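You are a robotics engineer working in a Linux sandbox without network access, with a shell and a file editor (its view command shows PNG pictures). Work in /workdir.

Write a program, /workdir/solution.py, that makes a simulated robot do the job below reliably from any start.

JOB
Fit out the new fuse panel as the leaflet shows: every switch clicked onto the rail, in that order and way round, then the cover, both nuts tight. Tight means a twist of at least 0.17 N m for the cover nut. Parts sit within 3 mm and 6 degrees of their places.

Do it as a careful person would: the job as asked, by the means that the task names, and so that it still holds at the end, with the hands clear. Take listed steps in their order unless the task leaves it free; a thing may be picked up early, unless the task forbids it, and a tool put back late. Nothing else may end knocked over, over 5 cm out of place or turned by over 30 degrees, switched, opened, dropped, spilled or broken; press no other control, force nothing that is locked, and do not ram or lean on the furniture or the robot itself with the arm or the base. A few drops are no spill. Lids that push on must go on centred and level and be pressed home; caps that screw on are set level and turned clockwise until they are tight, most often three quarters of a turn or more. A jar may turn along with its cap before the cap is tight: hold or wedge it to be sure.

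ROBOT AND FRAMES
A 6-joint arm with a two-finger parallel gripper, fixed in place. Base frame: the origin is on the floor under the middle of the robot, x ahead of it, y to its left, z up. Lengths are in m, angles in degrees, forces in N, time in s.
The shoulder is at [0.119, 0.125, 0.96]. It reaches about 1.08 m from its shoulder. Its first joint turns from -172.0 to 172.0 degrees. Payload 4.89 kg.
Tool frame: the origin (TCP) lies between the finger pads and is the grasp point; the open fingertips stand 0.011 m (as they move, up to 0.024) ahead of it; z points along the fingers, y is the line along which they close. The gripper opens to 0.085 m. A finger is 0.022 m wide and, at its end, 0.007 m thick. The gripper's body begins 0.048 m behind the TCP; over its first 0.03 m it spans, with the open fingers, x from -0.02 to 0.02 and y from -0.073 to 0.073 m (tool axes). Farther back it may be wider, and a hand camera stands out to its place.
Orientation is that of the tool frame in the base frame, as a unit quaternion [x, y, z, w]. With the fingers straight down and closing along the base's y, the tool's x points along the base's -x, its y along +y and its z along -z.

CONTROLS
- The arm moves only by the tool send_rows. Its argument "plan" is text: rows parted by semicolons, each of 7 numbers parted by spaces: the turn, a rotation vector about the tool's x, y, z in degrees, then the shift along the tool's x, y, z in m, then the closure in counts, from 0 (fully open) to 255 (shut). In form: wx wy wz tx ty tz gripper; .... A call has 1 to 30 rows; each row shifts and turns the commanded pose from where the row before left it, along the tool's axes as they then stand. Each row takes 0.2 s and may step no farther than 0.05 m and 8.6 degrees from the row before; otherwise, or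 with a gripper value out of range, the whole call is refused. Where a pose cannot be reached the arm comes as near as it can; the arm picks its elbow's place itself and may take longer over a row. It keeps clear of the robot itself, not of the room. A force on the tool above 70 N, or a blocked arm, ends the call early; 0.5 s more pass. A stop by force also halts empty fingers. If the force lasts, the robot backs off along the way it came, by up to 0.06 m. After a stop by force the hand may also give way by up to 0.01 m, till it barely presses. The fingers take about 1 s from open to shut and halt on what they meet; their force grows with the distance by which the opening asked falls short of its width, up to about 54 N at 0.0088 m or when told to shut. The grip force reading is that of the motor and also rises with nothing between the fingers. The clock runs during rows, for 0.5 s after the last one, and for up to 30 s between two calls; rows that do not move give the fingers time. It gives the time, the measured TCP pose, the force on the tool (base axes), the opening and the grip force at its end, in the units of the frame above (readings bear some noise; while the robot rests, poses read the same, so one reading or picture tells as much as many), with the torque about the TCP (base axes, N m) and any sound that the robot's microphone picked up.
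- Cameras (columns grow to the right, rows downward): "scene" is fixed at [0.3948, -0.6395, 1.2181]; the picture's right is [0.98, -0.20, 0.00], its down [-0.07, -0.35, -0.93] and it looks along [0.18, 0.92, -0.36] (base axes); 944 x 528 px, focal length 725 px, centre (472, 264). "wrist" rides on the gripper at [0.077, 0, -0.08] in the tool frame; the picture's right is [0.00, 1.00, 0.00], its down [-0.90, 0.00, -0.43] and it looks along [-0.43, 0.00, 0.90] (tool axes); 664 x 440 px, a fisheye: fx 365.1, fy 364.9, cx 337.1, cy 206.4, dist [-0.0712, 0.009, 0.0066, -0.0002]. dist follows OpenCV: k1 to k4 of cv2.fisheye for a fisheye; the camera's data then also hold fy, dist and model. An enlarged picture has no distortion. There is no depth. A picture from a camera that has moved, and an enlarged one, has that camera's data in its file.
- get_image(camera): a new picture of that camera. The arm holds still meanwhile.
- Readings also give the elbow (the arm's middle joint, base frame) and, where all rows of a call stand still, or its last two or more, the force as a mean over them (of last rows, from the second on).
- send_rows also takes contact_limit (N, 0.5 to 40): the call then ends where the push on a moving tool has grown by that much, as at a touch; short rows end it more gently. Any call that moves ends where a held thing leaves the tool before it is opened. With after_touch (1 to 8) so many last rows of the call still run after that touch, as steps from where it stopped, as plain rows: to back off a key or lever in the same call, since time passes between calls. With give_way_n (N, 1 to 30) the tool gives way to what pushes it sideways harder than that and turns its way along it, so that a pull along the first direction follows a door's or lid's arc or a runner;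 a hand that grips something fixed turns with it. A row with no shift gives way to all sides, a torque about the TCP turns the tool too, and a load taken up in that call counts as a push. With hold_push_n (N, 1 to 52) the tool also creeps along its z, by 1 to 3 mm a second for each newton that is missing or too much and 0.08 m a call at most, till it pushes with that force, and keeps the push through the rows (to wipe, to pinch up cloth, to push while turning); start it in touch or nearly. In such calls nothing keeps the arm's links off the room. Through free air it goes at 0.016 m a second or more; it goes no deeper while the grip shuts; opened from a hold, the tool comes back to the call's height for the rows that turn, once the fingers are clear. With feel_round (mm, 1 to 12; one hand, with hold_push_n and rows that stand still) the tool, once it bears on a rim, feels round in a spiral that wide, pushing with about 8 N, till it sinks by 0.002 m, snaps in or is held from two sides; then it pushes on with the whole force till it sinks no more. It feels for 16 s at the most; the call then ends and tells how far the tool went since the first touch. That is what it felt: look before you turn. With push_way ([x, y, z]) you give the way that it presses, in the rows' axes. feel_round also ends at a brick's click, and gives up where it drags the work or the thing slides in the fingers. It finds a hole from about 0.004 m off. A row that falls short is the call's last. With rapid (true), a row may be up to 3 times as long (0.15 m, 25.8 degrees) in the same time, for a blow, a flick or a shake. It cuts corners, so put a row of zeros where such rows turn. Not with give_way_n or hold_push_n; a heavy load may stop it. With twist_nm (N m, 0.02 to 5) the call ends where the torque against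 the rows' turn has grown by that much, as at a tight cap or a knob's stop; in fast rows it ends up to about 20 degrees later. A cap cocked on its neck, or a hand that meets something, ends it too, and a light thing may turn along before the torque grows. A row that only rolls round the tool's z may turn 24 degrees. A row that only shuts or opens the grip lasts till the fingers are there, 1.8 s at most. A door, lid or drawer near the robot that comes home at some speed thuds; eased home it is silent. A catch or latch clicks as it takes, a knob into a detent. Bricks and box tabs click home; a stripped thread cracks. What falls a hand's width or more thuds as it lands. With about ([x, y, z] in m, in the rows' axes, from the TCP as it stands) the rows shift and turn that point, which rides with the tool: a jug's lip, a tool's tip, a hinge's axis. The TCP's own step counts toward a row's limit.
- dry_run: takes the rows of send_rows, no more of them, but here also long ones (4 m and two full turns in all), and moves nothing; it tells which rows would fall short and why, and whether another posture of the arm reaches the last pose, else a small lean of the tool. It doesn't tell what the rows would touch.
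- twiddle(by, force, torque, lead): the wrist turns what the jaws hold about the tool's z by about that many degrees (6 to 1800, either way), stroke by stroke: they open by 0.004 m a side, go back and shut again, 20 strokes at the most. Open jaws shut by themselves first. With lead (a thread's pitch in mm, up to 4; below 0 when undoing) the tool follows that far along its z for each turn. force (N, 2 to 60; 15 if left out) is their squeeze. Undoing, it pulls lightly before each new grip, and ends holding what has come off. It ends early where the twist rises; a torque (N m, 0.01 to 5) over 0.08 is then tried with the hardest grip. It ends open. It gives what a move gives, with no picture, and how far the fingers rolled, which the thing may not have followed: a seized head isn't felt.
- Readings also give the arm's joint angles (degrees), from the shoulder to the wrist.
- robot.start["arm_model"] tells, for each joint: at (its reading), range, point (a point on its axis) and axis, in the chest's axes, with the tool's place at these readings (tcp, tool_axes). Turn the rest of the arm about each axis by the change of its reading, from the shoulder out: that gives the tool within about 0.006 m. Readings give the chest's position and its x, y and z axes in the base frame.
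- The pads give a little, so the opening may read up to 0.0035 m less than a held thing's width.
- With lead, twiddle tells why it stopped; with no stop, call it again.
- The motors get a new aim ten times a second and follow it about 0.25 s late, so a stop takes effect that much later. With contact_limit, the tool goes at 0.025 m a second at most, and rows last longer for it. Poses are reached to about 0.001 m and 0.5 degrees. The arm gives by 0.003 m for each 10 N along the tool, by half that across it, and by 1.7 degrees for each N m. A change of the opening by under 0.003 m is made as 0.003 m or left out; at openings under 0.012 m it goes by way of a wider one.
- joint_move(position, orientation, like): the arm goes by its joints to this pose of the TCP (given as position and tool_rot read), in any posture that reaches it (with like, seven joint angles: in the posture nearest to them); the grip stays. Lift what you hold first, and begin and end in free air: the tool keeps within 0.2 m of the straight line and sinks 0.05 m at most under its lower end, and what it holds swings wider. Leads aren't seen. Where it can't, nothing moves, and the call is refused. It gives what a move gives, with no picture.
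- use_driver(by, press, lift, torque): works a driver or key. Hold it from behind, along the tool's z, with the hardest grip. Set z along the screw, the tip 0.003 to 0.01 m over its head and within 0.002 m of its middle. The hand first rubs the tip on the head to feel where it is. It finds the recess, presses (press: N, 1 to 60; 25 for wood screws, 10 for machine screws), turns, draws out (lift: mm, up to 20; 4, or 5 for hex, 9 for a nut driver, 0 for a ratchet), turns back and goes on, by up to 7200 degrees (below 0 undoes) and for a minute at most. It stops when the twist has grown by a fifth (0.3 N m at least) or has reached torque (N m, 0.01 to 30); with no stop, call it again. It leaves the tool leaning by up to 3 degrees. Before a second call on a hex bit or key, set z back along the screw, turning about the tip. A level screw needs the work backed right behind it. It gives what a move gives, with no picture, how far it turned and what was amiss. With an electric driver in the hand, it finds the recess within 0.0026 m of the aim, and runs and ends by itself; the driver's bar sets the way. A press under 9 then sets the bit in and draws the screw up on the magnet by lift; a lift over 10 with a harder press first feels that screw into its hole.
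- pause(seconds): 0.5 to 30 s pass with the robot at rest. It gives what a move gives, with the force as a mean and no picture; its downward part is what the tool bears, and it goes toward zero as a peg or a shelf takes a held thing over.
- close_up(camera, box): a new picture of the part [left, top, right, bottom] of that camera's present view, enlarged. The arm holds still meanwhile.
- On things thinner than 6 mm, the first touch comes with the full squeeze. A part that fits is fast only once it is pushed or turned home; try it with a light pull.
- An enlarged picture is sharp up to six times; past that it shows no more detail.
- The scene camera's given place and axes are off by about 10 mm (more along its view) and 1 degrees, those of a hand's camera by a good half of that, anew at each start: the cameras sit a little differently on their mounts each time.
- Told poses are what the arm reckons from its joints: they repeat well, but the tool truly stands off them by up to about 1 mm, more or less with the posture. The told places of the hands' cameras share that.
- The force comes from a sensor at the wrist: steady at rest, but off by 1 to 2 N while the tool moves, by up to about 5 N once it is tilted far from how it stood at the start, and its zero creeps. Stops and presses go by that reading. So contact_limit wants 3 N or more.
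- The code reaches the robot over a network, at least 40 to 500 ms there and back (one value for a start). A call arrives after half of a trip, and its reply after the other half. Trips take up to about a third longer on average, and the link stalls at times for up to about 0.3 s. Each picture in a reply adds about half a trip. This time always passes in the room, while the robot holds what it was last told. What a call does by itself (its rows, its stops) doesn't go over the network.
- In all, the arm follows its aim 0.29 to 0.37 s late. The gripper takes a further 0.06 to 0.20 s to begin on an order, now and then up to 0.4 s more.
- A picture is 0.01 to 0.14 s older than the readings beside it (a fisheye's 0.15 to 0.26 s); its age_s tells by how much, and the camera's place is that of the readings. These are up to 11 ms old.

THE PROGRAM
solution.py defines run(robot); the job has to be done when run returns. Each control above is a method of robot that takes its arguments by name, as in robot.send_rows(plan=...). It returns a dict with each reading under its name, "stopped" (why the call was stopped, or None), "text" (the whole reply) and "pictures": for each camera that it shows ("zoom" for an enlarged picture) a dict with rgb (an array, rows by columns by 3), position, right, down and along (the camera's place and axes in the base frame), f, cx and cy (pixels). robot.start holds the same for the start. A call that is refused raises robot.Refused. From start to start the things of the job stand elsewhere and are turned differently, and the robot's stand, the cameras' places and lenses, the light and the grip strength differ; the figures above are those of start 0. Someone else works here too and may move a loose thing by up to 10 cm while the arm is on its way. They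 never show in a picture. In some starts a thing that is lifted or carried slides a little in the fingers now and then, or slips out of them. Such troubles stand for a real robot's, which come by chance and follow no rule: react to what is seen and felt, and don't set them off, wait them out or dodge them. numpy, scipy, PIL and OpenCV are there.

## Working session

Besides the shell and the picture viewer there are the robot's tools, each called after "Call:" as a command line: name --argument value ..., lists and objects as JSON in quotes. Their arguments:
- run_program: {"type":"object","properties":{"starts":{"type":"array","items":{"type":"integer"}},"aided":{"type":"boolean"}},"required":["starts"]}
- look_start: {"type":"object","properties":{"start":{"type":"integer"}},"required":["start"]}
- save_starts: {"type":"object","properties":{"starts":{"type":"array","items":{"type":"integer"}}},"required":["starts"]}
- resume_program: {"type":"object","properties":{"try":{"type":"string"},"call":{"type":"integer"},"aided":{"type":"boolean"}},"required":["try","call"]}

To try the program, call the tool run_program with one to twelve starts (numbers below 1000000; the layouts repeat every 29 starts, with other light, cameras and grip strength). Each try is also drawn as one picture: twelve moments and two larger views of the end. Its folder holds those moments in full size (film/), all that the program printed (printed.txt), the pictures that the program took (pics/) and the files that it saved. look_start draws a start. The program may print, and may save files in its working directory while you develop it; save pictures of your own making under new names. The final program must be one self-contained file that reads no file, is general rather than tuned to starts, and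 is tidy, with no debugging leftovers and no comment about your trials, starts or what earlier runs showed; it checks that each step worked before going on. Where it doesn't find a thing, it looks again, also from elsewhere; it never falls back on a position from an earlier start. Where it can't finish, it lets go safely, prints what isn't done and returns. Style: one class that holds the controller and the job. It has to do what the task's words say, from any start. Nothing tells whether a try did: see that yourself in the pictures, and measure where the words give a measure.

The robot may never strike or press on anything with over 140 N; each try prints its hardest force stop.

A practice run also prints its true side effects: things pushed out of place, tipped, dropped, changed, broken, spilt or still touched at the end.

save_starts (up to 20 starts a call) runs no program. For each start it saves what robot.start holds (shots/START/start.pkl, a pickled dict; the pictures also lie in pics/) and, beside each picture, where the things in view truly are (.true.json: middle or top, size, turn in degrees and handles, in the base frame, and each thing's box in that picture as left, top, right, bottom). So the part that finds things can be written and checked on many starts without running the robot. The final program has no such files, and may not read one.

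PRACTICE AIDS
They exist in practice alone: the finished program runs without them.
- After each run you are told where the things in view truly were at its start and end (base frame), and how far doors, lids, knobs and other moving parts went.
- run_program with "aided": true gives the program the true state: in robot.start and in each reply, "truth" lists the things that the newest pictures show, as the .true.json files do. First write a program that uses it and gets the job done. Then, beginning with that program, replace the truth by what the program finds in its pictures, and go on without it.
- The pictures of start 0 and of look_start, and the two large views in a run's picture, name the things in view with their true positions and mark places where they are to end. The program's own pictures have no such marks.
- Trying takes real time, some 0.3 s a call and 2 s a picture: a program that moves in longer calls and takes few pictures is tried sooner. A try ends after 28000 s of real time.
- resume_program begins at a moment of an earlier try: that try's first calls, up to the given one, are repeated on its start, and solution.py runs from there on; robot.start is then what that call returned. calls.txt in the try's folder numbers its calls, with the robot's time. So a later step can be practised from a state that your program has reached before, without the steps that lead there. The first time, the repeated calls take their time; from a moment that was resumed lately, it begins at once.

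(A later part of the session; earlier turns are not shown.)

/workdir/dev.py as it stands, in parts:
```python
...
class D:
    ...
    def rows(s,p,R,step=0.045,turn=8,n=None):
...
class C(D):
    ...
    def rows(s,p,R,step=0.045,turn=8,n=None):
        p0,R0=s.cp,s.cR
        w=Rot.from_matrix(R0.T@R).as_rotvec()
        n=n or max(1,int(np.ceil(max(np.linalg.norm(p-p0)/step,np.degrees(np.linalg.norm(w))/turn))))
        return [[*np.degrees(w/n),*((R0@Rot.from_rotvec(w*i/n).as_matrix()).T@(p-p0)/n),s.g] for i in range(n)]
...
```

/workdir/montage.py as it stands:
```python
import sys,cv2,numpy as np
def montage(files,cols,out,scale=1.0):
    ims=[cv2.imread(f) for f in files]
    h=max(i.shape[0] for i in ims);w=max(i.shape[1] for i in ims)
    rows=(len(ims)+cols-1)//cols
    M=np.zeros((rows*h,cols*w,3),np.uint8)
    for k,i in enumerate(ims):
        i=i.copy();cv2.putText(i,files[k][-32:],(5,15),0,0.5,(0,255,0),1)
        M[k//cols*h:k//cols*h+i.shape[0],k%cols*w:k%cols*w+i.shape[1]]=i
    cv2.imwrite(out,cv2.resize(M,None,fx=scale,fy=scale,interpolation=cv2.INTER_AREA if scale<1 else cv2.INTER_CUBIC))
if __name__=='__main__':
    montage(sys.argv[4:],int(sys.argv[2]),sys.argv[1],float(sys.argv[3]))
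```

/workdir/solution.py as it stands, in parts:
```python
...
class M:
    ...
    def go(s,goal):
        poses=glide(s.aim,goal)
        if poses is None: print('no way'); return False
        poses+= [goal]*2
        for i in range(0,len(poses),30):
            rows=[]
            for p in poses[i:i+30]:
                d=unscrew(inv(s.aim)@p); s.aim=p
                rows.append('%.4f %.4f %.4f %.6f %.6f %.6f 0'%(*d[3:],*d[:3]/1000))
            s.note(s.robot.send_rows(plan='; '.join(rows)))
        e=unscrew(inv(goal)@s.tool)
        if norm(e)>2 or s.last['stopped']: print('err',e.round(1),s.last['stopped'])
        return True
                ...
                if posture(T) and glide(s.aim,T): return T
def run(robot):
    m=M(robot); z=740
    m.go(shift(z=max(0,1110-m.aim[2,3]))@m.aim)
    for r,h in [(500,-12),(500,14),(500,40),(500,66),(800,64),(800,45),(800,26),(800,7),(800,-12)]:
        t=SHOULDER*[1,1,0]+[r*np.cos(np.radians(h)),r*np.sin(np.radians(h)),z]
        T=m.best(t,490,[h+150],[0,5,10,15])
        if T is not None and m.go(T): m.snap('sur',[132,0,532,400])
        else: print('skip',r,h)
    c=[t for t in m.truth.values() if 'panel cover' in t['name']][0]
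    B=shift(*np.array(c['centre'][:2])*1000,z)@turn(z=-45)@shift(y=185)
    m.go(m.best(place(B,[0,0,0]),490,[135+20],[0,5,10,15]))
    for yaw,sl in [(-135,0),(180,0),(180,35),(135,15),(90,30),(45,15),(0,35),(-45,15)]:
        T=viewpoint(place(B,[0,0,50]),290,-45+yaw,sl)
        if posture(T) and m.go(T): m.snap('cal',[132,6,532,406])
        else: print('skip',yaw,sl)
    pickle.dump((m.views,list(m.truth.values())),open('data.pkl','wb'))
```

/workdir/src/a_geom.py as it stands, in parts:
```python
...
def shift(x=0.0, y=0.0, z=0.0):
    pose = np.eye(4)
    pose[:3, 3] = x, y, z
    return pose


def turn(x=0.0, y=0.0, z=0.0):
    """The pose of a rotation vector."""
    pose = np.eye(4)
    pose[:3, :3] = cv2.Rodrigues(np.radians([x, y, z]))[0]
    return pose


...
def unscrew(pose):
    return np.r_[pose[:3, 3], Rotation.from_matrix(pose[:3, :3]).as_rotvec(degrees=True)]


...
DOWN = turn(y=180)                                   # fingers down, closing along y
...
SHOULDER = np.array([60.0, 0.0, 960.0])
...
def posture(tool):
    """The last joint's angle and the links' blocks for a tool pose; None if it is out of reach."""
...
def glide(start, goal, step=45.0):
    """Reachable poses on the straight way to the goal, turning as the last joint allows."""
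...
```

Call:
run_program --starts '[30,34,36,42,43,45,49,50,52,56]' --aided true

```text
start 30: the program ran to its end; ended at 56 s after 36 calls; force stops 0; side effects: none; picture: runs/015_start30/film.png
truly, at the start (base frame, m): fuse panel cover middle [0.511, 0.256, 0.749], turned -45.0 degrees; main switch middle [0.867, 0.237, 0.779], turned -27.0 degrees; earth trip switch middle [0.591, 0.629, 0.758], turned 66.0 degrees; grey breaker middle [0.319, 0.459, 0.779], turned -33.0 degrees; grey breaker middle [0.829, 0.017, 0.779], turned -70.0 degrees; blue breaker middle [0.713, 0.161, 0.779], turned -78.0 degrees; blue breaker middle [0.383, 0.611, 0.779], turned -56.0 degrees; orange breaker middle [0.781, 0.107, 0.779], turned -33.0 degrees; green breaker middle [0.432, 0.568, 0.779], turned -43.0 degrees; yellow breaker middle [0.478, 0.529, 0.779], turned -46.0 degrees; green breaker middle [0.896, 0.165, 0.779], turned -72.0 degrees; cover nut middle [0.248, 0.494, 0.747], turned 18.0 degrees
truly, at the end (base frame, m): fuse panel cover middle [0.511, 0.256, 0.749], turned -45.0 degrees; main switch middle [0.867, 0.237, 0.779], turned -27.0 degrees; earth trip switch middle [0.591, 0.629, 0.758], turned 66.0 degrees; grey breaker middle [0.319, 0.459, 0.779], turned -33.0 degrees; grey breaker middle [0.829, 0.017, 0.779], turned -70.0 degrees; blue breaker middle [0.713, 0.161, 0.779], turned -78.0 degrees; blue breaker middle [0.383, 0.611, 0.779], turned -56.0 degrees; orange breaker middle [0.781, 0.107, 0.779], turned -33.0 degrees; green breaker middle [0.432, 0.568, 0.779], turned -43.0 degrees; yellow breaker middle [0.478, 0.529, 0.779], turned -46.0 degrees; green breaker middle [0.896, 0.165, 0.779], turned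 -72.0 degrees; cover nut middle [0.248, 0.494, 0.747], turned 18.0 degrees; cover nut middle [0.988, 0.085, 0.747], turned 83.0 degrees; fuse panel leaflet middle [0.932, 0.453, 0.873], turned -54.0 degrees
err [27.4 87.7 12.9 -4.9 -0.4 10.4] None
err [ 48.7 142.1  26.3  -4.4  -0.6  10.1] None
err [ 50.2 145.8  27.5  -5.1  -0.5  10.1] None
err [ 52.8 148.1  29.2  -5.1  -0.3  10.2] None
err [ 56.  149.6  30.2  -5.4  -0.3  10. ] None
err [ 59.6 150.   30.1  -5.3  -0.4  10. ] None
err [97.7 87.8 49.4 -5.  -0.3 10.3] None
err [ 51.9 125.4  26.7  -5.1  -0.4  10.4] None
err [120.5  45.8  59.9  -5.1  -0.2  10.2] None
err [131.4  68.3 -19.8   1.5  -0.2  11.4] None
err [ 1.296e+02 -5.450e+01  2.600e+01 -2.600e+00  1.000e-01  1.130e+01] None
err [  51.4 -121.6   -1.7    0.7    0.3   11.5] None
err [ -56.7 -129.6   -7.8   -2.1    0.3   11.4] None
err [-133.3  -37.9   25.     2.4    0.3   11.6] None
err [-1.312e+02  5.990e+01 -2.170e+01 -1.600e+00  1.000e-01  1.170e+01] None

start 34: the program ran to its end; ended at 54 s after 36 calls; force stops 0; side effects: none; picture: runs/015_start34/film.png
truly, at the start (base frame, m): fuse panel cover middle [0.502, 0.303, 0.749], turned -42.0 degrees; main switch middle [0.746, 0.034, 0.758], turned -71.0 degrees; earth trip switch middle [0.673, 0.581, 0.779], turned -128.0 degrees; grey breaker middle [0.382, 0.498, 0.779], turned -43.0 degrees; grey breaker middle [0.927, 0.239, 0.779], turned -51.0 degrees; blue breaker middle [0.705, 0.222, 0.779], turned -36.0 degrees; blue breaker middle [0.47, 0.801, 0.779], turned -72.0 degrees; orange breaker middle [0.692, 0.119, 0.779], turned -51.0 degrees; green breaker middle [0.363, 0.578, 0.779], turned -27.0 degrees; yellow breaker middle [0.324, 0.671, 0.779], turned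 -15.0 degrees; green breaker middle [0.835, 0.297, 0.779], turned -63.0 degrees; cover nut middle [0.181, 0.57, 0.747], turned -76.0 degrees; cover nut middle [0.86, 0.137, 0.747], turned -98.0 degrees
truly, at the end (base frame, m): fuse panel cover middle [0.502, 0.303, 0.749], turned -42.0 degrees; main switch middle [0.746, 0.034, 0.758], turned -71.0 degrees; earth trip switch middle [0.673, 0.581, 0.779], turned -128.0 degrees; grey breaker middle [0.382, 0.498, 0.779], turned -43.0 degrees; grey breaker middle [0.927, 0.239, 0.779], turned -51.0 degrees; blue breaker middle [0.705, 0.222, 0.779], turned -36.0 degrees; blue breaker middle [0.47, 0.801, 0.779], turned -72.0 degrees; orange breaker middle [0.692, 0.119, 0.779], turned -51.0 degrees; green breaker middle [0.363, 0.578, 0.779], turned -27.0 degrees; yellow breaker middle [0.324, 0.671, 0.779], turned -15.0 degrees; green breaker middle [0.835, 0.297, 0.779], turned -63.0 degrees; cover nut middle [0.181, 0.57, 0.747], turned -76.0 degrees; cover nut middle [0.86, 0.137, 0.747], turned -98.0 degrees; fuse panel leaflet middle [0.852, 0.617, 0.873], turned -41.0 degrees
err [26.2 84.2 12.7 -4.7 -0.3 10. ] None
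err [ 47.1 138.2  25.6  -4.7  -0.4  10.3] None
err [ 48.1 141.6  27.7  -4.6  -0.7  10. ] None
err [ 50.8 143.7  28.7  -4.9  -0.6   9.9] None
err [ 53.6 145.7  30.1  -5.5  -0.6  10. ] None
err [ 5.730e+01  1.467e+02  3.090e+01 -5.100e+00 -1.000e-01  9.700e+00] None
err [101.5  80.2  52.5  -5.2  -0.6  10.1] None
err [ 57.4 121.   30.7  -4.9  -0.5  10.1] None
err [121.7  37.6  61.7  -5.1  -0.2  10. ] None
err [ 1.335e+02  5.980e+01 -1.860e+01  1.700e+00 -1.000e-01  1.110e+01] None
err [125.2 -61.8  26.9  -2.4   0.3  10.8] None
err [  43.8 -123.2   -0.     0.6    0.6   11.2] None
err [ -64.1 -125.3   -8.1   -1.7    0.8   11.3] None
err [-135.   -29.6   26.3    2.3    0.2   11. ] None
err [-126.4   67.3  -19.7   -1.4   -0.2   11.1] None

start 36: the program ran to its end; ended at 56 s after 36 calls; force stops 0; side effects: none; picture: runs/015_start36/film.png
truly, at the start (base frame, m): fuse panel cover middle [0.502, 0.252, 0.749], turned 138.0 degrees; main switch middle [0.971, 0.112, 0.758], turned 81.0 degrees; earth trip switch middle [0.496, 0.727, 0.758], turned -161.0 degrees; grey breaker middle [0.405, 0.592, 0.779], turned -21.0 degrees; grey breaker middle [0.817, 0.12, 0.779], turned -32.0 degrees; blue breaker middle [0.677, 0.144, 0.779], turned -37.0 degrees; blue breaker middle [0.378, 0.68, 0.779], turned -27.0 degrees; orange breaker middle [0.674, 0.079, 0.779], turned -46.0 degrees; green breaker middle [0.312, 0.395, 0.779], turned -30.0 degrees; yellow breaker middle [0.267, 0.564, 0.779], turned -16.0 degrees; green breaker middle [0.821, 0.255, 0.779], turned -26.0 degrees; cover nut middle [0.234, 0.68, 0.747], turned 141.0 degrees; cover nut middle [0.736, 0.129, 0.747], turned -94.0 degrees
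truly, at the end (base frame, m): fuse panel cover middle [0.502, 0.252, 0.749], turned 138.0 degrees; main switch middle [0.971, 0.112, 0.758], turned 81.0 degrees; earth trip switch middle [0.496, 0.727, 0.758], turned -161.0 degrees; grey breaker middle [0.405, 0.592, 0.779], turned -21.0 degrees; grey breaker middle [0.817, 0.12, 0.779], turned -32.0 degrees; blue breaker middle [0.677, 0.144, 0.779], turned -37.0 degrees; blue breaker middle [0.378, 0.68, 0.779], turned -27.0 degrees; orange breaker middle [0.674, 0.079, 0.779], turned -46.0 degrees; green breaker middle [0.312, 0.395, 0.779], turned -30.0 degrees; yellow breaker middle [0.267, 0.564, 0.779], turned -16.0 degrees; green breaker middle [0.821, 0.255, 0.779], turned -26.0 degrees; cover nut middle [0.234, 0.68, 0.747], turned 141.0 degrees; cover nut middle [0.736, 0.129, 0.747], turned -94.0 degrees; fuse panel leaflet middle [0.835, 0.54, 0.873], turned -40.0 degrees
err [26.7 84.7 12.5 -4.7 -0.4 10.1] None
err [ 47.4 137.9  25.9  -4.8  -0.6   9.9] None
err [ 48.1 141.5  27.2  -4.9  -0.5   9.9] None
err [ 51.1 143.9  28.3  -5.   -0.2  10. ] None
err [ 54.3 145.7  29.8  -5.1  -0.2   9.8] None
err [ 57.9 146.4  30.   -5.2  -0.    9.8] None
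err [93.9 83.7 47.7 -5.3 -0.3 10.1] None
err [ 48.8 120.3  26.4  -4.9  -0.7  10.2] None
err [115.2  44.3  57.6  -5.1  -0.2  10. ] None
err [125.9  66.6 -17.8   1.4  -0.3  11.2] None
err [124.5 -52.3  25.7  -2.5  -0.   10.9] None
err [  49.4 -116.8   -1.5    0.6    0.4   11.5] None
err [ -54.6 -124.1   -7.4   -1.9    0.4   11.1] None
err [-127.4  -36.2   24.4    2.3    0.3   11. ] None
err [-125.9   58.   -19.7   -1.6   -0.2   10.9] None

start 42: the program ran to its end; ended at 42 s after 36 calls; force stops 0; side effects: none; picture: runs/015_start42/film.png
truly, at the start (base frame, m): fuse panel cover middle [0.65, 0.255, 0.749], turned -44.0 degrees; main switch middle [1.019, -0.021, 0.758], turned 130.0 degrees; earth trip switch middle [0.398, 0.621, 0.758], turned 88.0 degrees; grey breaker middle [0.529, 0.539, 0.779], turned -35.0 degrees; grey breaker middle [1.068, 0.145, 0.779], turned -16.0 degrees; blue breaker middle [0.788, 0.095, 0.779], turned -35.0 degrees; blue breaker middle [0.612, 0.706, 0.779], turned -70.0 degrees; orange breaker middle [0.922, 0.105, 0.779], turned -64.0 degrees; green breaker middle [0.538, 0.446, 0.779], turned -26.0 degrees; yellow breaker middle [0.397, 0.503, 0.779], turned -44.0 degrees; green breaker middle [0.993, 0.199, 0.779], turned -28.0 degrees; cover nut middle [0.408, 0.451, 0.747], turned -69.0 degrees; cover nut middle [0.895, 0.013, 0.747], turned 90.0 degrees
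truly, at the end (base frame, m): fuse panel cover middle [0.65, 0.255, 0.749], turned -44.0 degrees; main switch middle [1.019, -0.021, 0.758], turned 130.0 degrees; earth trip switch middle [0.398, 0.621, 0.758], turned 88.0 degrees; grey breaker middle [0.529, 0.539, 0.779], turned -35.0 degrees; grey breaker middle [1.068, 0.145, 0.779], turned -16.0 degrees; blue breaker middle [0.788, 0.095, 0.779], turned -35.0 degrees; blue breaker middle [0.612, 0.706, 0.779], turned -70.0 degrees; orange breaker middle [0.922, 0.105, 0.779], turned -64.0 degrees; green breaker middle [0.538, 0.446, 0.779], turned -26.0 degrees; yellow breaker middle [0.397, 0.503, 0.779], turned -44.0 degrees; green breaker middle [0.993, 0.199, 0.779], turned -28.0 degrees; cover nut middle [0.408, 0.451, 0.747], turned -69.0 degrees; cover nut middle [0.895, 0.013, 0.747], turned 90.0 degrees
err [-525.5 -103.1 -234.9  -26.3  -13.1  125.6] None
err [-369.5 -145.3 -160.8  -32.    -6.4  150.7] None
err [-212.5 -107.5  -86.3  -37.7    2.   175.5] None
err [ -86.4    2.6  -26.4   33.    -9.9 -151.3] None
err [-329.1  142.  -141.6   33.3   -9.4 -153.3] None
err [-499.3 -182.4 -168.1   32.3    2.5 -153.9] None
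err [-749.1 -436.9 -273.3   34.8   14.2 -152.7] None
err [-1010.   -431.   -406.3    41.3    23.1  -162.2] None
err [-1233.5  -247.2  -512.8   -46.4   -28.9   163.7] None
err [-551.   235.7 -219.9  -40.7  -20.   167.7] None
err [-518.4  -75.8 -224.5  -36.3   -2.9  169.8] None
err [-397.2  392.9 -162.   -48.4  -30.4  164. ] None
err [-625.1  394.4  164.7   54.1  -30.7  162.4] None
err [-104.3  633.9   16.5  -33.7  -40.5  165.7] None
err [296.9 504.3  -4.2 -18.8 -21.7 148.6] None
err [579.7 102.7 136.4 -37.4 -17.1 102.4] None
err [ 420.8 -356.1  -57.3  -21.1    9.5   63. ] None
err [  80.3 -605.3   44.8  -24.3    1.1   15.1] None

start 43: the program ran to its end; ended at 49 s after 36 calls; force stops 0; side effects: none; picture: runs/015_start43/film.png
truly, at the start (base frame, m): fuse panel cover middle [0.473, 0.273, 0.749], turned -47.0 degrees; main switch middle [0.845, 0.296, 0.779], turned -24.0 degrees; earth trip switch middle [0.783, 0.387, 0.779], turned -142.0 degrees; grey breaker middle [0.418, 0.589, 0.779], turned -46.0 degrees; grey breaker middle [0.933, 0.235, 0.779], turned -10.0 degrees; blue breaker middle [0.709, 0.145, 0.779], turned -42.0 degrees; blue breaker middle [0.53, 0.659, 0.779], turned -18.0 degrees; orange breaker middle [0.762, 0.074, 0.779], turned -68.0 degrees; green breaker middle [0.389, 0.462, 0.779], turned -29.0 degrees; yellow breaker middle [0.257, 0.522, 0.779], turned -22.0 degrees; green breaker middle [0.831, 0.183, 0.779], turned -49.0 degrees; cover nut middle [0.225, 0.578, 0.747], turned -98.0 degrees; cover nut middle [0.709, 0.215, 0.747], turned 114.0 degrees
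truly, at the end (base frame, m): fuse panel cover middle [0.473, 0.273, 0.749], turned -47.0 degrees; main switch middle [0.845, 0.296, 0.779], turned -24.0 degrees; earth trip switch middle [0.783, 0.387, 0.779], turned -142.0 degrees; grey breaker middle [0.418, 0.589, 0.779], turned -46.0 degrees; grey breaker middle [0.933, 0.235, 0.779], turned -10.0 degrees; blue breaker middle [0.709, 0.145, 0.779], turned -42.0 degrees; blue breaker middle [0.53, 0.659, 0.779], turned -18.0 degrees; orange breaker middle [0.762, 0.074, 0.779], turned -68.0 degrees; green breaker middle [0.389, 0.462, 0.779], turned -29.0 degrees; yellow breaker middle [0.257, 0.522, 0.779], turned -22.0 degrees; green breaker middle [0.831, 0.183, 0.779], turned -49.0 degrees; cover nut middle [0.225, 0.578, 0.747], turned -98.0 degrees; cover nut middle [0.709, 0.215, 0.747], turned 114.0 degrees; fuse panel leaflet middle [0.837, 0.562, 0.873], turned -41.0 degrees
err [27.7 88.5 12.8 -5.  -0.4 10.3] None
err [ 49.3 144.4  26.1  -4.6  -0.6  10.5] None
err [ 51.  148.1  28.5  -4.9  -0.9  10.3] None
err [ 52.9 150.3  30.3  -5.2  -0.6  10.1] None
err [ 56.  152.   31.3  -5.5  -0.6  10.2] None
err [ 59.8 152.9  32.2  -5.7  -0.5  10.5] None
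err [99.4 81.1 50.1 -5.4 -0.2 10.5] None
err [ 54.8 119.2  29.   -5.3  -0.5  10.6] None
err [120.   39.1  59.6  -5.4  -0.4  10.2] None
err [130.3  61.7 -19.2   1.6  -0.   11.4] None
err [124.  -58.8  25.8  -2.5   0.2  11.4] None
err [  44.9 -120.8   -1.3    0.5    0.5   11.7] None
err [ -61.2 -124.    -8.7   -2.1    0.7   11.5] None
err [-132.9  -30.8   25.1    2.5    0.2   11.5] None
err [-125.9   64.2  -20.1   -1.5   -0.    11.6] None

start 45: the program ran to its end; ended at 51 s after 36 calls; force stops 0; side effects: none; picture: runs/015_start45/film.png
truly, at the start (base frame, m): fuse panel cover middle [0.468, 0.16, 0.749], turned -47.0 degrees; main switch middle [0.659, -0.133, 0.758], turned -150.0 degrees; earth trip switch middle [0.341, 0.67, 0.758], turned 61.0 degrees; grey breaker middle [0.386, 0.435, 0.779], turned -72.0 degrees; grey breaker middle [0.861, -0.003, 0.779], turned -59.0 degrees; blue breaker middle [0.698, 0.001, 0.779], turned -64.0 degrees; blue breaker middle [0.416, 0.597, 0.779], turned -59.0 degrees; orange breaker middle [0.612, 0.025, 0.779], turned -58.0 degrees; green breaker middle [0.301, 0.267, 0.779], turned -48.0 degrees; yellow breaker middle [0.288, 0.398, 0.779], turned -9.0 degrees; green breaker middle [0.778, 0.072, 0.779], turned -36.0 degrees; cover nut middle [0.505, 0.427, 0.747], turned 32.0 degrees; cover nut middle [0.794, -0.149, 0.747], turned 85.0 degrees
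truly, at the end (base frame, m): fuse panel cover middle [0.468, 0.16, 0.749], turned -47.0 degrees; main switch middle [0.659, -0.133, 0.758], turned -150.0 degrees; earth trip switch middle [0.341, 0.67, 0.758], turned 61.0 degrees; grey breaker middle [0.386, 0.435, 0.779], turned -72.0 degrees; grey breaker middle [0.861, -0.003, 0.779], turned -59.0 degrees; blue breaker middle [0.698, 0.001, 0.779], turned -64.0 degrees; blue breaker middle [0.416, 0.597, 0.779], turned -59.0 degrees; orange breaker middle [0.612, 0.025, 0.779], turned -58.0 degrees; green breaker middle [0.301, 0.267, 0.779], turned -48.0 degrees; yellow breaker middle [0.288, 0.398, 0.779], turned -9.0 degrees; green breaker middle [0.778, 0.072, 0.779], turned -36.0 degrees; cover nut middle [0.505, 0.427, 0.747], turned 32.0 degrees; cover nut middle [0.794, -0.149, 0.747], turned 85.0 degrees; fuse panel leaflet middle [0.751, 0.512, 0.873], turned -55.0 degrees
err [26.8 85.  12.7 -4.8 -0.7 10.3] None
err [ 47.5 138.4  25.8  -4.7  -0.6  10. ] None
err [ 48.7 141.9  27.4  -4.7  -0.5   9.8] None
err [ 50.9 145.   29.3  -4.9  -0.5  10. ] None
err [ 54.  146.6  29.8  -5.1  -0.4  10.2] None
err [ 58.1 146.4  30.6  -5.1  -0.2   9.8] None
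err [77.1 84.2 39.1 -5.  -0.5 10.1] None
err [ 33.7 112.4  17.8  -5.1  -0.6  10.3] None
err [99.3 50.8 50.  -5.3 -0.2  9.9] None
err [108.7  73.  -15.5   1.6  -0.3  11.1] None
err [116.7 -35.1  23.4  -2.5  -0.   10.9] None
err [ 56.4 -98.7  -2.4   0.8   0.4  11.5] None
err [ -37.7 -116.8   -4.6   -1.9    0.5   11.2] None
err [-110.6  -42.1   20.7    2.1    0.4   10.8] None
err [-1.177e+02  4.030e+01 -1.950e+01 -1.700e+00 -1.000e-01  1.130e+01] None

start 49: the program ran to its end; ended at 52 s after 36 calls; force stops 0; side effects: none; picture: runs/015_start49/film.png
truly, at the start (base frame, m): fuse panel cover middle [0.479, 0.277, 0.749], turned -49.0 degrees; main switch middle [0.955, 0.121, 0.758], turned -26.0 degrees; earth trip switch middle [0.511, 0.74, 0.758], turned -117.0 degrees; grey breaker middle [0.389, 0.585, 0.779], turned -46.0 degrees; grey breaker middle [0.916, 0.197, 0.779], turned -51.0 degrees; blue breaker middle [0.721, 0.181, 0.779], turned -50.0 degrees; blue breaker middle [0.387, 0.707, 0.779], turned -8.0 degrees; orange breaker middle [0.77, 0.121, 0.779], turned -61.0 degrees; green breaker middle [0.341, 0.445, 0.779], turned -49.0 degrees; yellow breaker middle [0.211, 0.514, 0.779], turned -38.0 degrees; green breaker middle [0.851, 0.257, 0.779], turned -27.0 degrees; cover nut middle [0.35, 0.811, 0.747], turned -79.0 degrees; cover nut middle [0.777, 0.274, 0.747], turned 40.0 degrees
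truly, at the end (base frame, m): fuse panel cover middle [0.479, 0.277, 0.749], turned -49.0 degrees; main switch middle [0.955, 0.121, 0.758], turned -26.0 degrees; earth trip switch middle [0.511, 0.74, 0.758], turned -117.0 degrees; grey breaker middle [0.389, 0.585, 0.779], turned -46.0 degrees; grey breaker middle [0.916, 0.197, 0.779], turned -51.0 degrees; blue breaker middle [0.721, 0.181, 0.779], turned -50.0 degrees; blue breaker middle [0.387, 0.707, 0.779], turned -8.0 degrees; orange breaker middle [0.77, 0.121, 0.779], turned -61.0 degrees; green breaker middle [0.341, 0.445, 0.779], turned -49.0 degrees; yellow breaker middle [0.211, 0.514, 0.779], turned -38.0 degrees; green breaker middle [0.851, 0.257, 0.779], turned -27.0 degrees; cover nut middle [0.35, 0.811, 0.747], turned -79.0 degrees; cover nut middle [0.777, 0.274, 0.747], turned 40.0 degrees; fuse panel leaflet middle [0.865, 0.481, 0.873], turned -44.0 degrees
err [27.3 87.  13.2 -4.9 -0.4 10.4] None
err [ 48.8 142.1  26.4  -4.7  -0.5  10.1] None
err [ 50.1 146.   27.7  -4.9  -0.8  10.3] None
err [ 52.5 148.5  29.7  -5.3  -0.6  10.1] None
err [ 55.4 150.   30.7  -5.1  -0.6  10.3] None
err [ 59.  150.5  31.2  -5.3  -0.4  10.2] None
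err [98.8 80.8 49.8 -5.5 -0.5 10.2] None
err [ 55.3 119.3  28.3  -5.   -0.6  10.5] None
err [119.4  38.6  59.8  -5.5  -0.2  10.2] None
err [130.4  61.  -19.    1.6  -0.4  11.7] None
err [123.9 -59.1  25.   -2.6   0.   11.1] None
err [  45.  -121.2   -1.3    0.4    0.5   11.4] None
err [ -61.1 -123.5   -8.5   -2.     0.6   11.6] None
err [-1.317e+02 -3.050e+01  2.470e+01  2.500e+00  1.000e-01  1.110e+01] None
err [-1.253e+02  6.400e+01 -2.040e+01 -1.500e+00 -1.000e-01  1.140e+01] None

start 50: the program ran to its end; ended at 50 s after 36 calls; force stops 0; side effects: none; picture: runs/015_start50/film.png
truly, at the start (base frame, m): fuse panel cover middle [0.451, 0.306, 0.749], turned -44.0 degrees; main switch middle [0.811, 0.348, 0.758], turned 121.0 degrees; earth trip switch middle [0.268, 0.736, 0.758], turned 95.0 degrees; grey breaker middle [0.296, 0.552, 0.779], turned -38.0 degrees; grey breaker middle [0.884, 0.178, 0.779], turned -8.0 degrees; blue breaker middle [0.743, 0.247, 0.779], turned -36.0 degrees; blue breaker middle [0.379, 0.69, 0.779], turned -72.0 degrees; orange breaker middle [0.599, 0.095, 0.779], turned -38.0 degrees; green breaker middle [0.364, 0.501, 0.779], turned -24.0 degrees; yellow breaker middle [0.185, 0.543, 0.779], turned -16.0 degrees; green breaker middle [0.758, 0.17, 0.779], turned -66.0 degrees; cover nut middle [0.301, 0.458, 0.747], turned 157.0 degrees; cover nut middle [0.751, 0.032, 0.747], turned -22.0 degrees
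truly, at the end (base frame, m): fuse panel cover middle [0.451, 0.306, 0.749], turned -44.0 degrees; main switch middle [0.811, 0.348, 0.758], turned 121.0 degrees; earth trip switch middle [0.268, 0.736, 0.758], turned 95.0 degrees; grey breaker middle [0.296, 0.552, 0.779], turned -38.0 degrees; grey breaker middle [0.884, 0.178, 0.779], turned -8.0 degrees; blue breaker middle [0.743, 0.247, 0.779], turned -36.0 degrees; blue breaker middle [0.379, 0.69, 0.779], turned -72.0 degrees; orange breaker middle [0.599, 0.095, 0.779], turned -38.0 degrees; green breaker middle [0.364, 0.501, 0.779], turned -24.0 degrees; yellow breaker middle [0.185, 0.543, 0.779], turned -16.0 degrees; green breaker middle [0.758, 0.17, 0.779], turned -66.0 degrees; cover nut middle [0.301, 0.458, 0.747], turned 157.0 degrees; cover nut middle [0.751, 0.032, 0.747], turned -22.0 degrees; fuse panel leaflet middle [0.702, 0.674, 0.873], turned -58.0 degrees
err [26.9 86.  13.  -4.8 -0.6 10.2] None
err [ 48.1 140.5  26.7  -4.6  -0.6  10.4] None
err [ 49.5 144.6  27.8  -5.1  -0.7  10.3] None
err [ 51.3 146.4  29.5  -5.   -0.7  10.2] None
err [ 55.1 148.2  30.3  -5.2  -0.4  10.2] None
err [ 5.890e+01  1.484e+02  3.110e+01 -5.400e+00 -1.000e-01  1.030e+01] None
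err [100.4  72.5  51.1  -5.5  -0.2  10.3] None
err [ 59.3 113.4  30.8  -5.3  -0.7  10.1] None
err [118.5  31.   59.8  -5.3  -0.5   9.7] None
err [129.6  53.4 -19.5   1.3  -0.3  11.6] None
err [117.5 -64.   24.4  -2.3   0.4  11.3] None
err [  37.4 -120.1   -0.8    0.5    0.6   11.4] None
err [ -66.3 -117.6   -8.9   -1.6    0.5   11.3] None
err [-131.7  -22.4   25.     2.2    0.2   11. ] None
err [-119.    69.5  -19.    -1.5   -0.2   11.5] None

start 52: the program ran to its end; ended at 60 s after 36 calls; force stops 0; side effects: none; picture: runs/015_start52/film.png
truly, at the start (base frame, m): fuse panel cover middle [0.568, 0.191, 0.749], turned -44.0 degrees; main switch middle [0.91, 0.175, 0.779], turned 161.0 degrees; earth trip switch middle [0.592, 0.513, 0.758], turned 40.0 degrees; grey breaker middle [0.387, 0.381, 0.779], turned -42.0 degrees; grey breaker middle [0.976, 0.028, 0.779], turned -29.0 degrees; blue breaker middle [0.732, 0.003, 0.779], turned -8.0 degrees; blue breaker middle [0.531, 0.591, 0.779], turned -37.0 degrees; orange breaker middle [0.83, 0.08, 0.779], turned -78.0 degrees; green breaker middle [0.5, 0.422, 0.779], turned -21.0 degrees; yellow breaker middle [0.387, 0.487, 0.779], turned -73.0 degrees; green breaker middle [1.02, 0.138, 0.779], turned -49.0 degrees; cover nut middle [0.352, 0.559, 0.747], turned 149.0 degrees; cover nut middle [0.969, -0.104, 0.747], turned -39.0 degrees
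truly, at the end (base frame, m): fuse panel cover middle [0.568, 0.191, 0.749], turned -44.0 degrees; main switch middle [0.91, 0.175, 0.779], turned 161.0 degrees; earth trip switch middle [0.592, 0.513, 0.758], turned 40.0 degrees; grey breaker middle [0.387, 0.381, 0.779], turned -42.0 degrees; grey breaker middle [0.976, 0.028, 0.779], turned -29.0 degrees; blue breaker middle [0.732, 0.003, 0.779], turned -8.0 degrees; blue breaker middle [0.531, 0.591, 0.779], turned -37.0 degrees; orange breaker middle [0.83, 0.08, 0.779], turned -78.0 degrees; green breaker middle [0.5, 0.422, 0.779], turned -21.0 degrees; yellow breaker middle [0.387, 0.487, 0.779], turned -73.0 degrees; green breaker middle [1.02, 0.138, 0.779], turned -49.0 degrees; cover nut middle [0.352, 0.559, 0.747], turned 149.0 degrees; cover nut middle [0.969, -0.104, 0.747], turned -39.0 degrees; fuse panel leaflet middle [0.906, 0.441, 0.873], turned -40.0 degrees
err [27.9 87.7 13.  -4.9 -0.3 10.4] None
err [ 49.4 143.8  26.   -4.9  -0.8  10.6] None
err [ 50.4 147.4  27.6  -4.7  -0.4  10.4] None
err [ 52.9 149.9  30.   -5.2  -0.8  10.4] None
err [ 56.2 151.5  30.3  -5.2  -0.7  10.4] None
err [ 60.4 151.9  31.1  -5.4  -0.2  10. ] None
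err [ 91.  104.4  46.7  -5.4  -0.2  10.5] None
err [ 38.7 137.1  21.6  -5.3  -0.5  10.6] None
err [ 1.188e+02  6.470e+01  5.970e+01 -5.400e+00 -1.000e-01  1.030e+01] None
err [130.2  87.4 -18.7   1.6  -0.4  11.7] None
err [ 1.415e+02 -4.060e+01  2.860e+01 -2.400e+00  1.000e-01  1.130e+01] None
err [  70.2 -120.1   -2.9    0.5    0.5   11.5] None
err [ -44.1 -141.3   -4.7   -1.8    0.6   11.4] None
err [-131.9  -55.7   24.8    2.5   -0.    11.6] None
err [-143.    46.5  -23.3   -1.6   -0.    11.7] None

start 56: the program ran to its end; ended at 58 s after 36 calls; force stops 0; side effects: none; picture: runs/015_start56/film.png
truly, at the start (base frame, m): fuse panel cover middle [0.604, 0.311, 0.749], turned -47.0 degrees; main switch middle [0.958, 0.414, 0.758], turned -172.0 degrees; earth trip switch middle [0.314, 0.694, 0.758], turned 150.0 degrees; grey breaker middle [0.455, 0.605, 0.779], turned -29.0 degrees; grey breaker middle [1.01, 0.213, 0.779], turned -70.0 degrees; blue breaker middle [0.717, 0.123, 0.779], turned -54.0 degrees; blue breaker middle [0.544, 0.602, 0.779], turned -58.0 degrees; orange breaker middle [0.867, 0.112, 0.779], turned -25.0 degrees; green breaker middle [0.488, 0.465, 0.779], turned -46.0 degrees; yellow breaker middle [0.366, 0.479, 0.779], turned -29.0 degrees; green breaker middle [0.885, 0.261, 0.779], turned -28.0 degrees; cover nut middle [0.416, 0.418, 0.747], turned 49.0 degrees; cover nut middle [0.952, 0.254, 0.747], turned -41.0 degrees
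truly, at the end (base frame, m): fuse panel cover middle [0.604, 0.311, 0.749], turned -47.0 degrees; main switch middle [0.958, 0.414, 0.758], turned -172.0 degrees; earth trip switch middle [0.314, 0.694, 0.758], turned 150.0 degrees; grey breaker middle [0.455, 0.605, 0.779], turned -29.0 degrees; grey breaker middle [1.01, 0.213, 0.779], turned -70.0 degrees; blue breaker middle [0.717, 0.123, 0.779], turned -54.0 degrees; blue breaker middle [0.544, 0.602, 0.779], turned -58.0 degrees; orange breaker middle [0.867, 0.112, 0.779], turned -25.0 degrees; green breaker middle [0.488, 0.465, 0.779], turned -46.0 degrees; yellow breaker middle [0.366, 0.479, 0.779], turned -29.0 degrees; green breaker middle [0.885, 0.261, 0.779], turned -28.0 degrees; cover nut middle [0.416, 0.418, 0.747], turned 49.0 degrees; cover nut middle [0.952, 0.254, 0.747], turned -41.0 degrees; fuse panel leaflet middle [0.788, 0.658, 0.873], turned -42.0 degrees
err [28.4 91.4 12.9 -5.2 -0.7 10.7] None
err [ 50.1 149.   26.7  -5.1  -0.9  10.7] None
err [ 51.2 152.4  28.3  -5.3  -0.5  11. ] None
err [ 54.  155.2  29.9  -5.3  -0.7  10.6] None
err [ 57.  157.2  30.5  -5.5  -0.5  10.8] None
err [ 61.4 158.2  30.9  -5.6  -0.3  10.6] None
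err [115.6 107.3  59.5  -5.8  -0.4  10.9] None
err [ 60.4 152.9  32.3  -5.3  -0.3  10.7] None
err [144.3  57.4  72.6  -5.8  -0.2  10.6] None
err [ 1.572e+02  8.190e+01 -2.290e+01  1.500e+00 -1.000e-01  1.210e+01] None
err [156.1 -64.8  31.9  -2.6  -0.   11.7] None
err [  63.8 -147.6   -1.7    0.5    0.6   12.1] None
err [ -67.1 -156.9   -8.3   -1.8    0.7   11.9] None
err [-159.7  -49.    30.8    2.6    0.2   11.8] None
err [-1.584e+02  7.030e+01 -2.500e+01 -1.800e+00 -1.000e-01  1.220e+01] None
```

```bash
cd /workdir; d=$(ls -d runs/*_start50 | tail -1); python3 montage.py tmp/a.png 5 0.58 $(ls $d/pics/*zoom.png | head -10)
```

```text
(no output)
```

View /workdir/tmp/a.png

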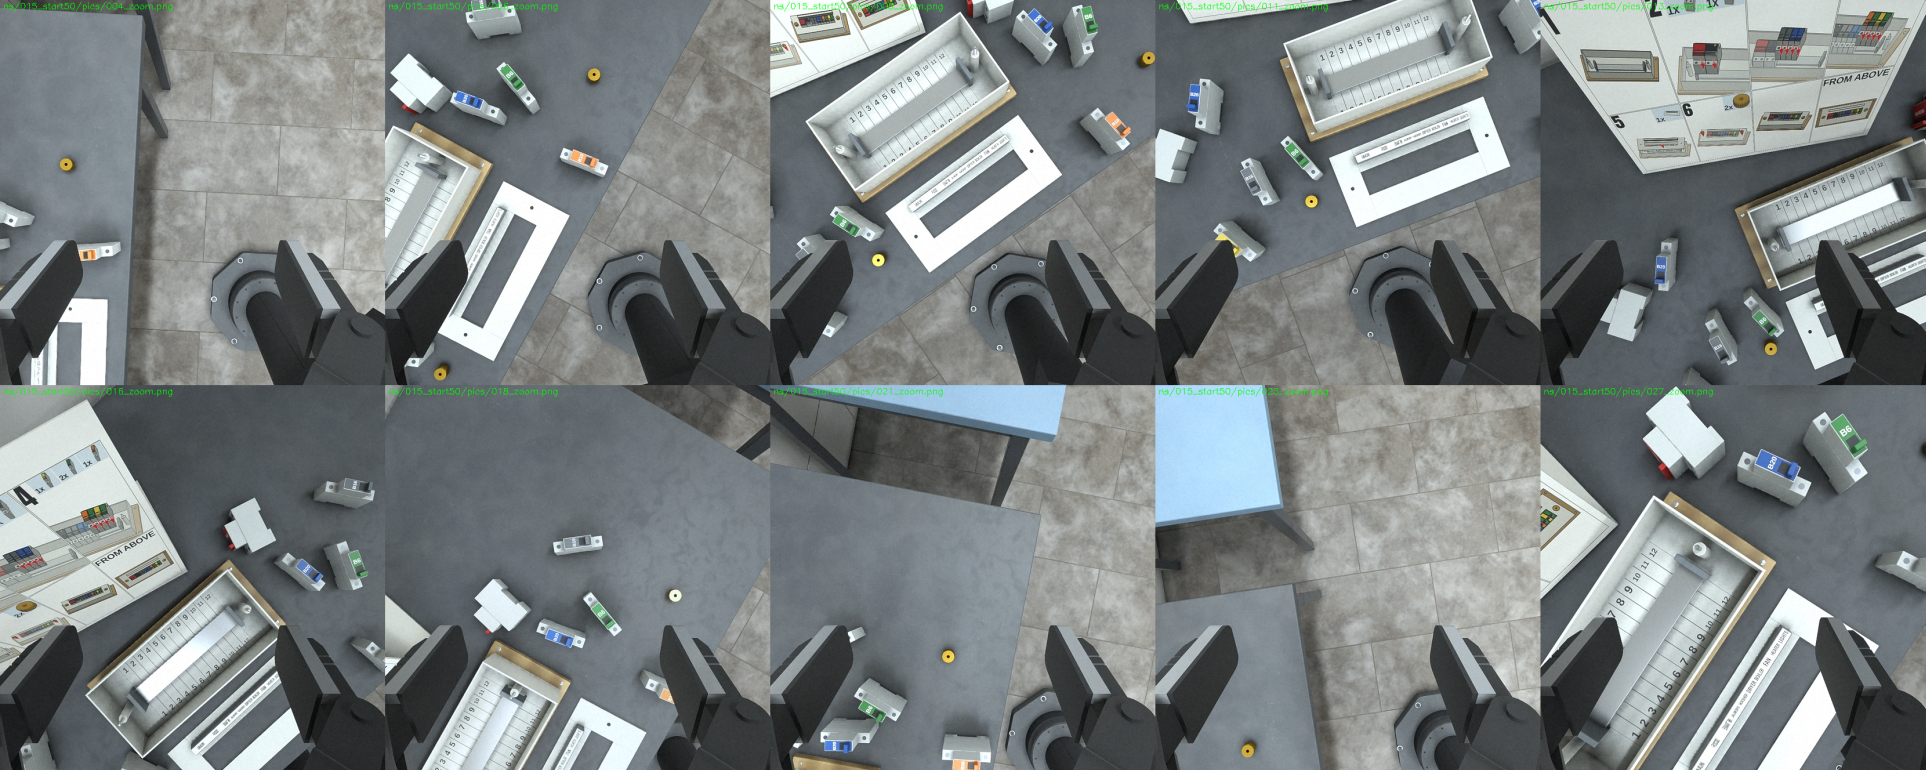

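```bash
cd /workdir; cp solution.py tmp/collect.py; sed -i "s/print('err',e.round(1),s.last\['stopped'\])/print('err',e.round(1),s.last['text'],[round(posture(p).roll) for p in poses]); sys.exit()/" solution.py
```

```text
(no output)
```

Call:
run_program --starts '[50]' --aided true

```text
start 50: the program ran to its end; ended at 12 s after 8 calls; force stops 0; side effects: none; picture: runs/016_start50/film.png
truly, at the start (base frame, m): fuse panel cover middle [0.451, 0.306, 0.749], turned -44.0 degrees; main switch middle [0.811, 0.348, 0.758], turned 121.0 degrees; earth trip switch middle [0.268, 0.736, 0.758], turned 95.0 degrees; grey breaker middle [0.296, 0.552, 0.779], turned -38.0 degrees; grey breaker middle [0.884, 0.178, 0.779], turned -8.0 degrees; blue breaker middle [0.743, 0.247, 0.779], turned -36.0 degrees; blue breaker middle [0.379, 0.69, 0.779], turned -72.0 degrees; orange breaker middle [0.599, 0.095, 0.779], turned -38.0 degrees; green breaker middle [0.364, 0.501, 0.779], turned -24.0 degrees; yellow breaker middle [0.185, 0.543, 0.779], turned -16.0 degrees; green breaker middle [0.758, 0.17, 0.779], turned -66.0 degrees; cover nut middle [0.301, 0.458, 0.747], turned 157.0 degrees; cover nut middle [0.751, 0.032, 0.747], turned -22.0 degrees
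truly, at the end (base frame, m): fuse panel cover middle [0.451, 0.306, 0.749], turned -44.0 degrees; main switch middle [0.811, 0.348, 0.758], turned 121.0 degrees; earth trip switch middle [0.268, 0.736, 0.758], turned 95.0 degrees; grey breaker middle [0.296, 0.552, 0.779], turned -38.0 degrees; grey breaker middle [0.884, 0.178, 0.779], turned -8.0 degrees; blue breaker middle [0.743, 0.247, 0.779], turned -36.0 degrees; blue breaker middle [0.379, 0.69, 0.779], turned -72.0 degrees; orange breaker middle [0.599, 0.095, 0.779], turned -38.0 degrees; green breaker middle [0.364, 0.501, 0.779], turned -24.0 degrees; yellow breaker middle [0.185, 0.543, 0.779], turned -16.0 degrees; green breaker middle [0.758, 0.17, 0.779], turned -66.0 degrees; cover nut middle [0.301, 0.458, 0.747], turned 157.0 degrees; cover nut middle [0.751, 0.032, 0.747], turned -22.0 degrees
err [27.2 86.  12.9 -5.1 -0.9 10.4] time: 12.3
position: [0.3098, 0.3842, 1.1247]
tool_rot: [0.955, 0.207, 0.208, -0.043]
ft_force: [-1.3, -0.7, 1.8]
moment: [0.07, -0.08, 0.03]
grip_width: 0.0851
finger_force: 0.0
joint angles: [44.5, -17.2, 0.0, 116.2, 122.1, 98.4, -161.7]
elbow: [-0.035, -0.0831, 1.366]
out of reach, approached as far as the arm can: row 3 (row 3: the arm would meet the robot's body; short by 0.007 m and 1.0 degrees)
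joints allow a turn about the tool's z of: [330.0, -10.0]
chest position: [-0.0, 0.0001, 0.9601]
chest axes: [[1.0, 0.0001, 0.0], [-0.0001, 1.0, 0.0], [0.0, 0.0, 1.0]] [-162, -162, -162, -162, -162, -162, -162]
```

```bash
cd /workdir; ls src tmp | head -50; python3 - <<'E'
s=open('tmp/collect.py').read()
i=s.index('def run(robot):')
s=s[:i]+'''def run(robot):
    m=M(robot)
    def dry(T):
        poses=glide(m.aim,T,step=150)
        if poses is None: return None
        a=m.aim; rows=[]
        poses=poses[1::2]+[T] if len(poses)>29 else poses
        for p in poses:
            d=unscrew(inv(a)@p); a=p
            rows.append('%.4f %.4f %.4f %.6f %.6f %.6f 0'%(*d[3:],*d[:3]/1000))
        return robot.dry_run(plan='; '.join(rows))
    first=True
    for z in (800,950,1120):
      for h in (-10,20,45,70):
        line=''
        for r in (260,300,340,380,420,460,500):
            T=shift(60+r*np.cos(np.radians(h)),r*np.sin(np.radians(h)),z)@turn(z=h-30)@DOWN
            t=dry(T)
            if t is None: line+='   -  '; continue
            A=posture(T); L=A.links[0]; el=L[:3,3]-L[:3,0]/norm(L[:3,0])*196
            pan=np.radians(h)-np.arcsin(133.5/r); q2=np.degrees(np.arcsin((el-SHOULDER)@[np.cos(pan),np.sin(pan),0]/425))
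            bad='short' in t['text'] and 'would meet' in t['text']
            if bad and first: print(t['text'][:600],list(t)); first=False
            line+='%5.0f%s'%(q2,'X' if bad else ' ')
        print(z,'%3d'%h,line)
'''
open('solution.py','w').write(s)
E
```

```text
src:
a_geom.py

tmp:
a.png
b0.png
b1.png
b2.png
b3.png
b4.png
b5.png
b6.png
b7.png
b8.png
c0.png
c1.png
c2.png
c3.png
cal.pkl
collect.py
hand.py
m1.png
m2.png
m3.png
s0.png
s1.png
s2.png
t.py
t0.png
t1.png
t2.png
t3.png
```

Call:
run_program --starts '[50]' --aided true

```text
start 50: the program ran to its end; ended at 9 s after 64 calls; force stops 0; side effects: none; picture: runs/017_start50/film.png
truly, at the start (base frame, m): fuse panel cover middle [0.451, 0.306, 0.749], turned -44.0 degrees; main switch middle [0.811, 0.348, 0.758], turned 121.0 degrees; earth trip switch middle [0.268, 0.736, 0.758], turned 95.0 degrees; grey breaker middle [0.296, 0.552, 0.779], turned -38.0 degrees; grey breaker middle [0.884, 0.178, 0.779], turned -8.0 degrees; blue breaker middle [0.743, 0.247, 0.779], turned -36.0 degrees; blue breaker middle [0.379, 0.69, 0.779], turned -72.0 degrees; orange breaker middle [0.599, 0.095, 0.779], turned -38.0 degrees; green breaker middle [0.364, 0.501, 0.779], turned -24.0 degrees; yellow breaker middle [0.185, 0.543, 0.779], turned -16.0 degrees; green breaker middle [0.758, 0.17, 0.779], turned -66.0 degrees; cover nut middle [0.301, 0.458, 0.747], turned 157.0 degrees; cover nut middle [0.751, 0.032, 0.747], turned -22.0 degrees
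truly, at the end (base frame, m): fuse panel cover middle [0.451, 0.306, 0.749], turned -44.0 degrees; main switch middle [0.811, 0.348, 0.758], turned 121.0 degrees; earth trip switch middle [0.268, 0.736, 0.758], turned 95.0 degrees; grey breaker middle [0.296, 0.552, 0.779], turned -38.0 degrees; grey breaker middle [0.884, 0.178, 0.779], turned -8.0 degrees; blue breaker middle [0.743, 0.247, 0.779], turned -36.0 degrees; blue breaker middle [0.379, 0.69, 0.779], turned -72.0 degrees; orange breaker middle [0.599, 0.095, 0.779], turned -38.0 degrees; green breaker middle [0.364, 0.501, 0.779], turned -24.0 degrees; yellow breaker middle [0.185, 0.543, 0.779], turned -16.0 degrees; green breaker middle [0.758, 0.17, 0.779], turned -66.0 degrees; cover nut middle [0.301, 0.458, 0.747], turned 157.0 degrees; cover nut middle [0.751, 0.032, 0.747], turned -22.0 degrees
800 -10    -     -     -      8    12    17    21 
800  20    -     -     -      8    12    17    21 
800  45    -     -     -      8    12    17    21 
800  70    -     -     -      8    12    17    21 
950 -10    -    -27   -19   -12    -6    -0     5 
950  20    -    -27   -19   -12    -6    -0     5 
950  45    -    -27   -19   -12    -6    -0     5 
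would fall short: row 5, 6 (row 5: the arm would meet the robot's body; short by 0.023 m and 3.0 degrees; no clear posture reaches the last pose from here; it does with the tool turned by [-15.0, 1.0, 0.0] degrees about the base axes) ['stopped', 'text', 'would fall short', 'truth', 'pictures']
950  70    -    -27X  -19X  -12    -6    -0     5 
1120 -10    -    -31   -25   -19   -13    -7    -1 
1120  20    -    -31   -25   -19   -13    -7    -1 
1120  45    -    -31   -25   -19   -13    -7    -1 
1120  70    -    -31X  -25X  -19X  -13    -7    -1
```

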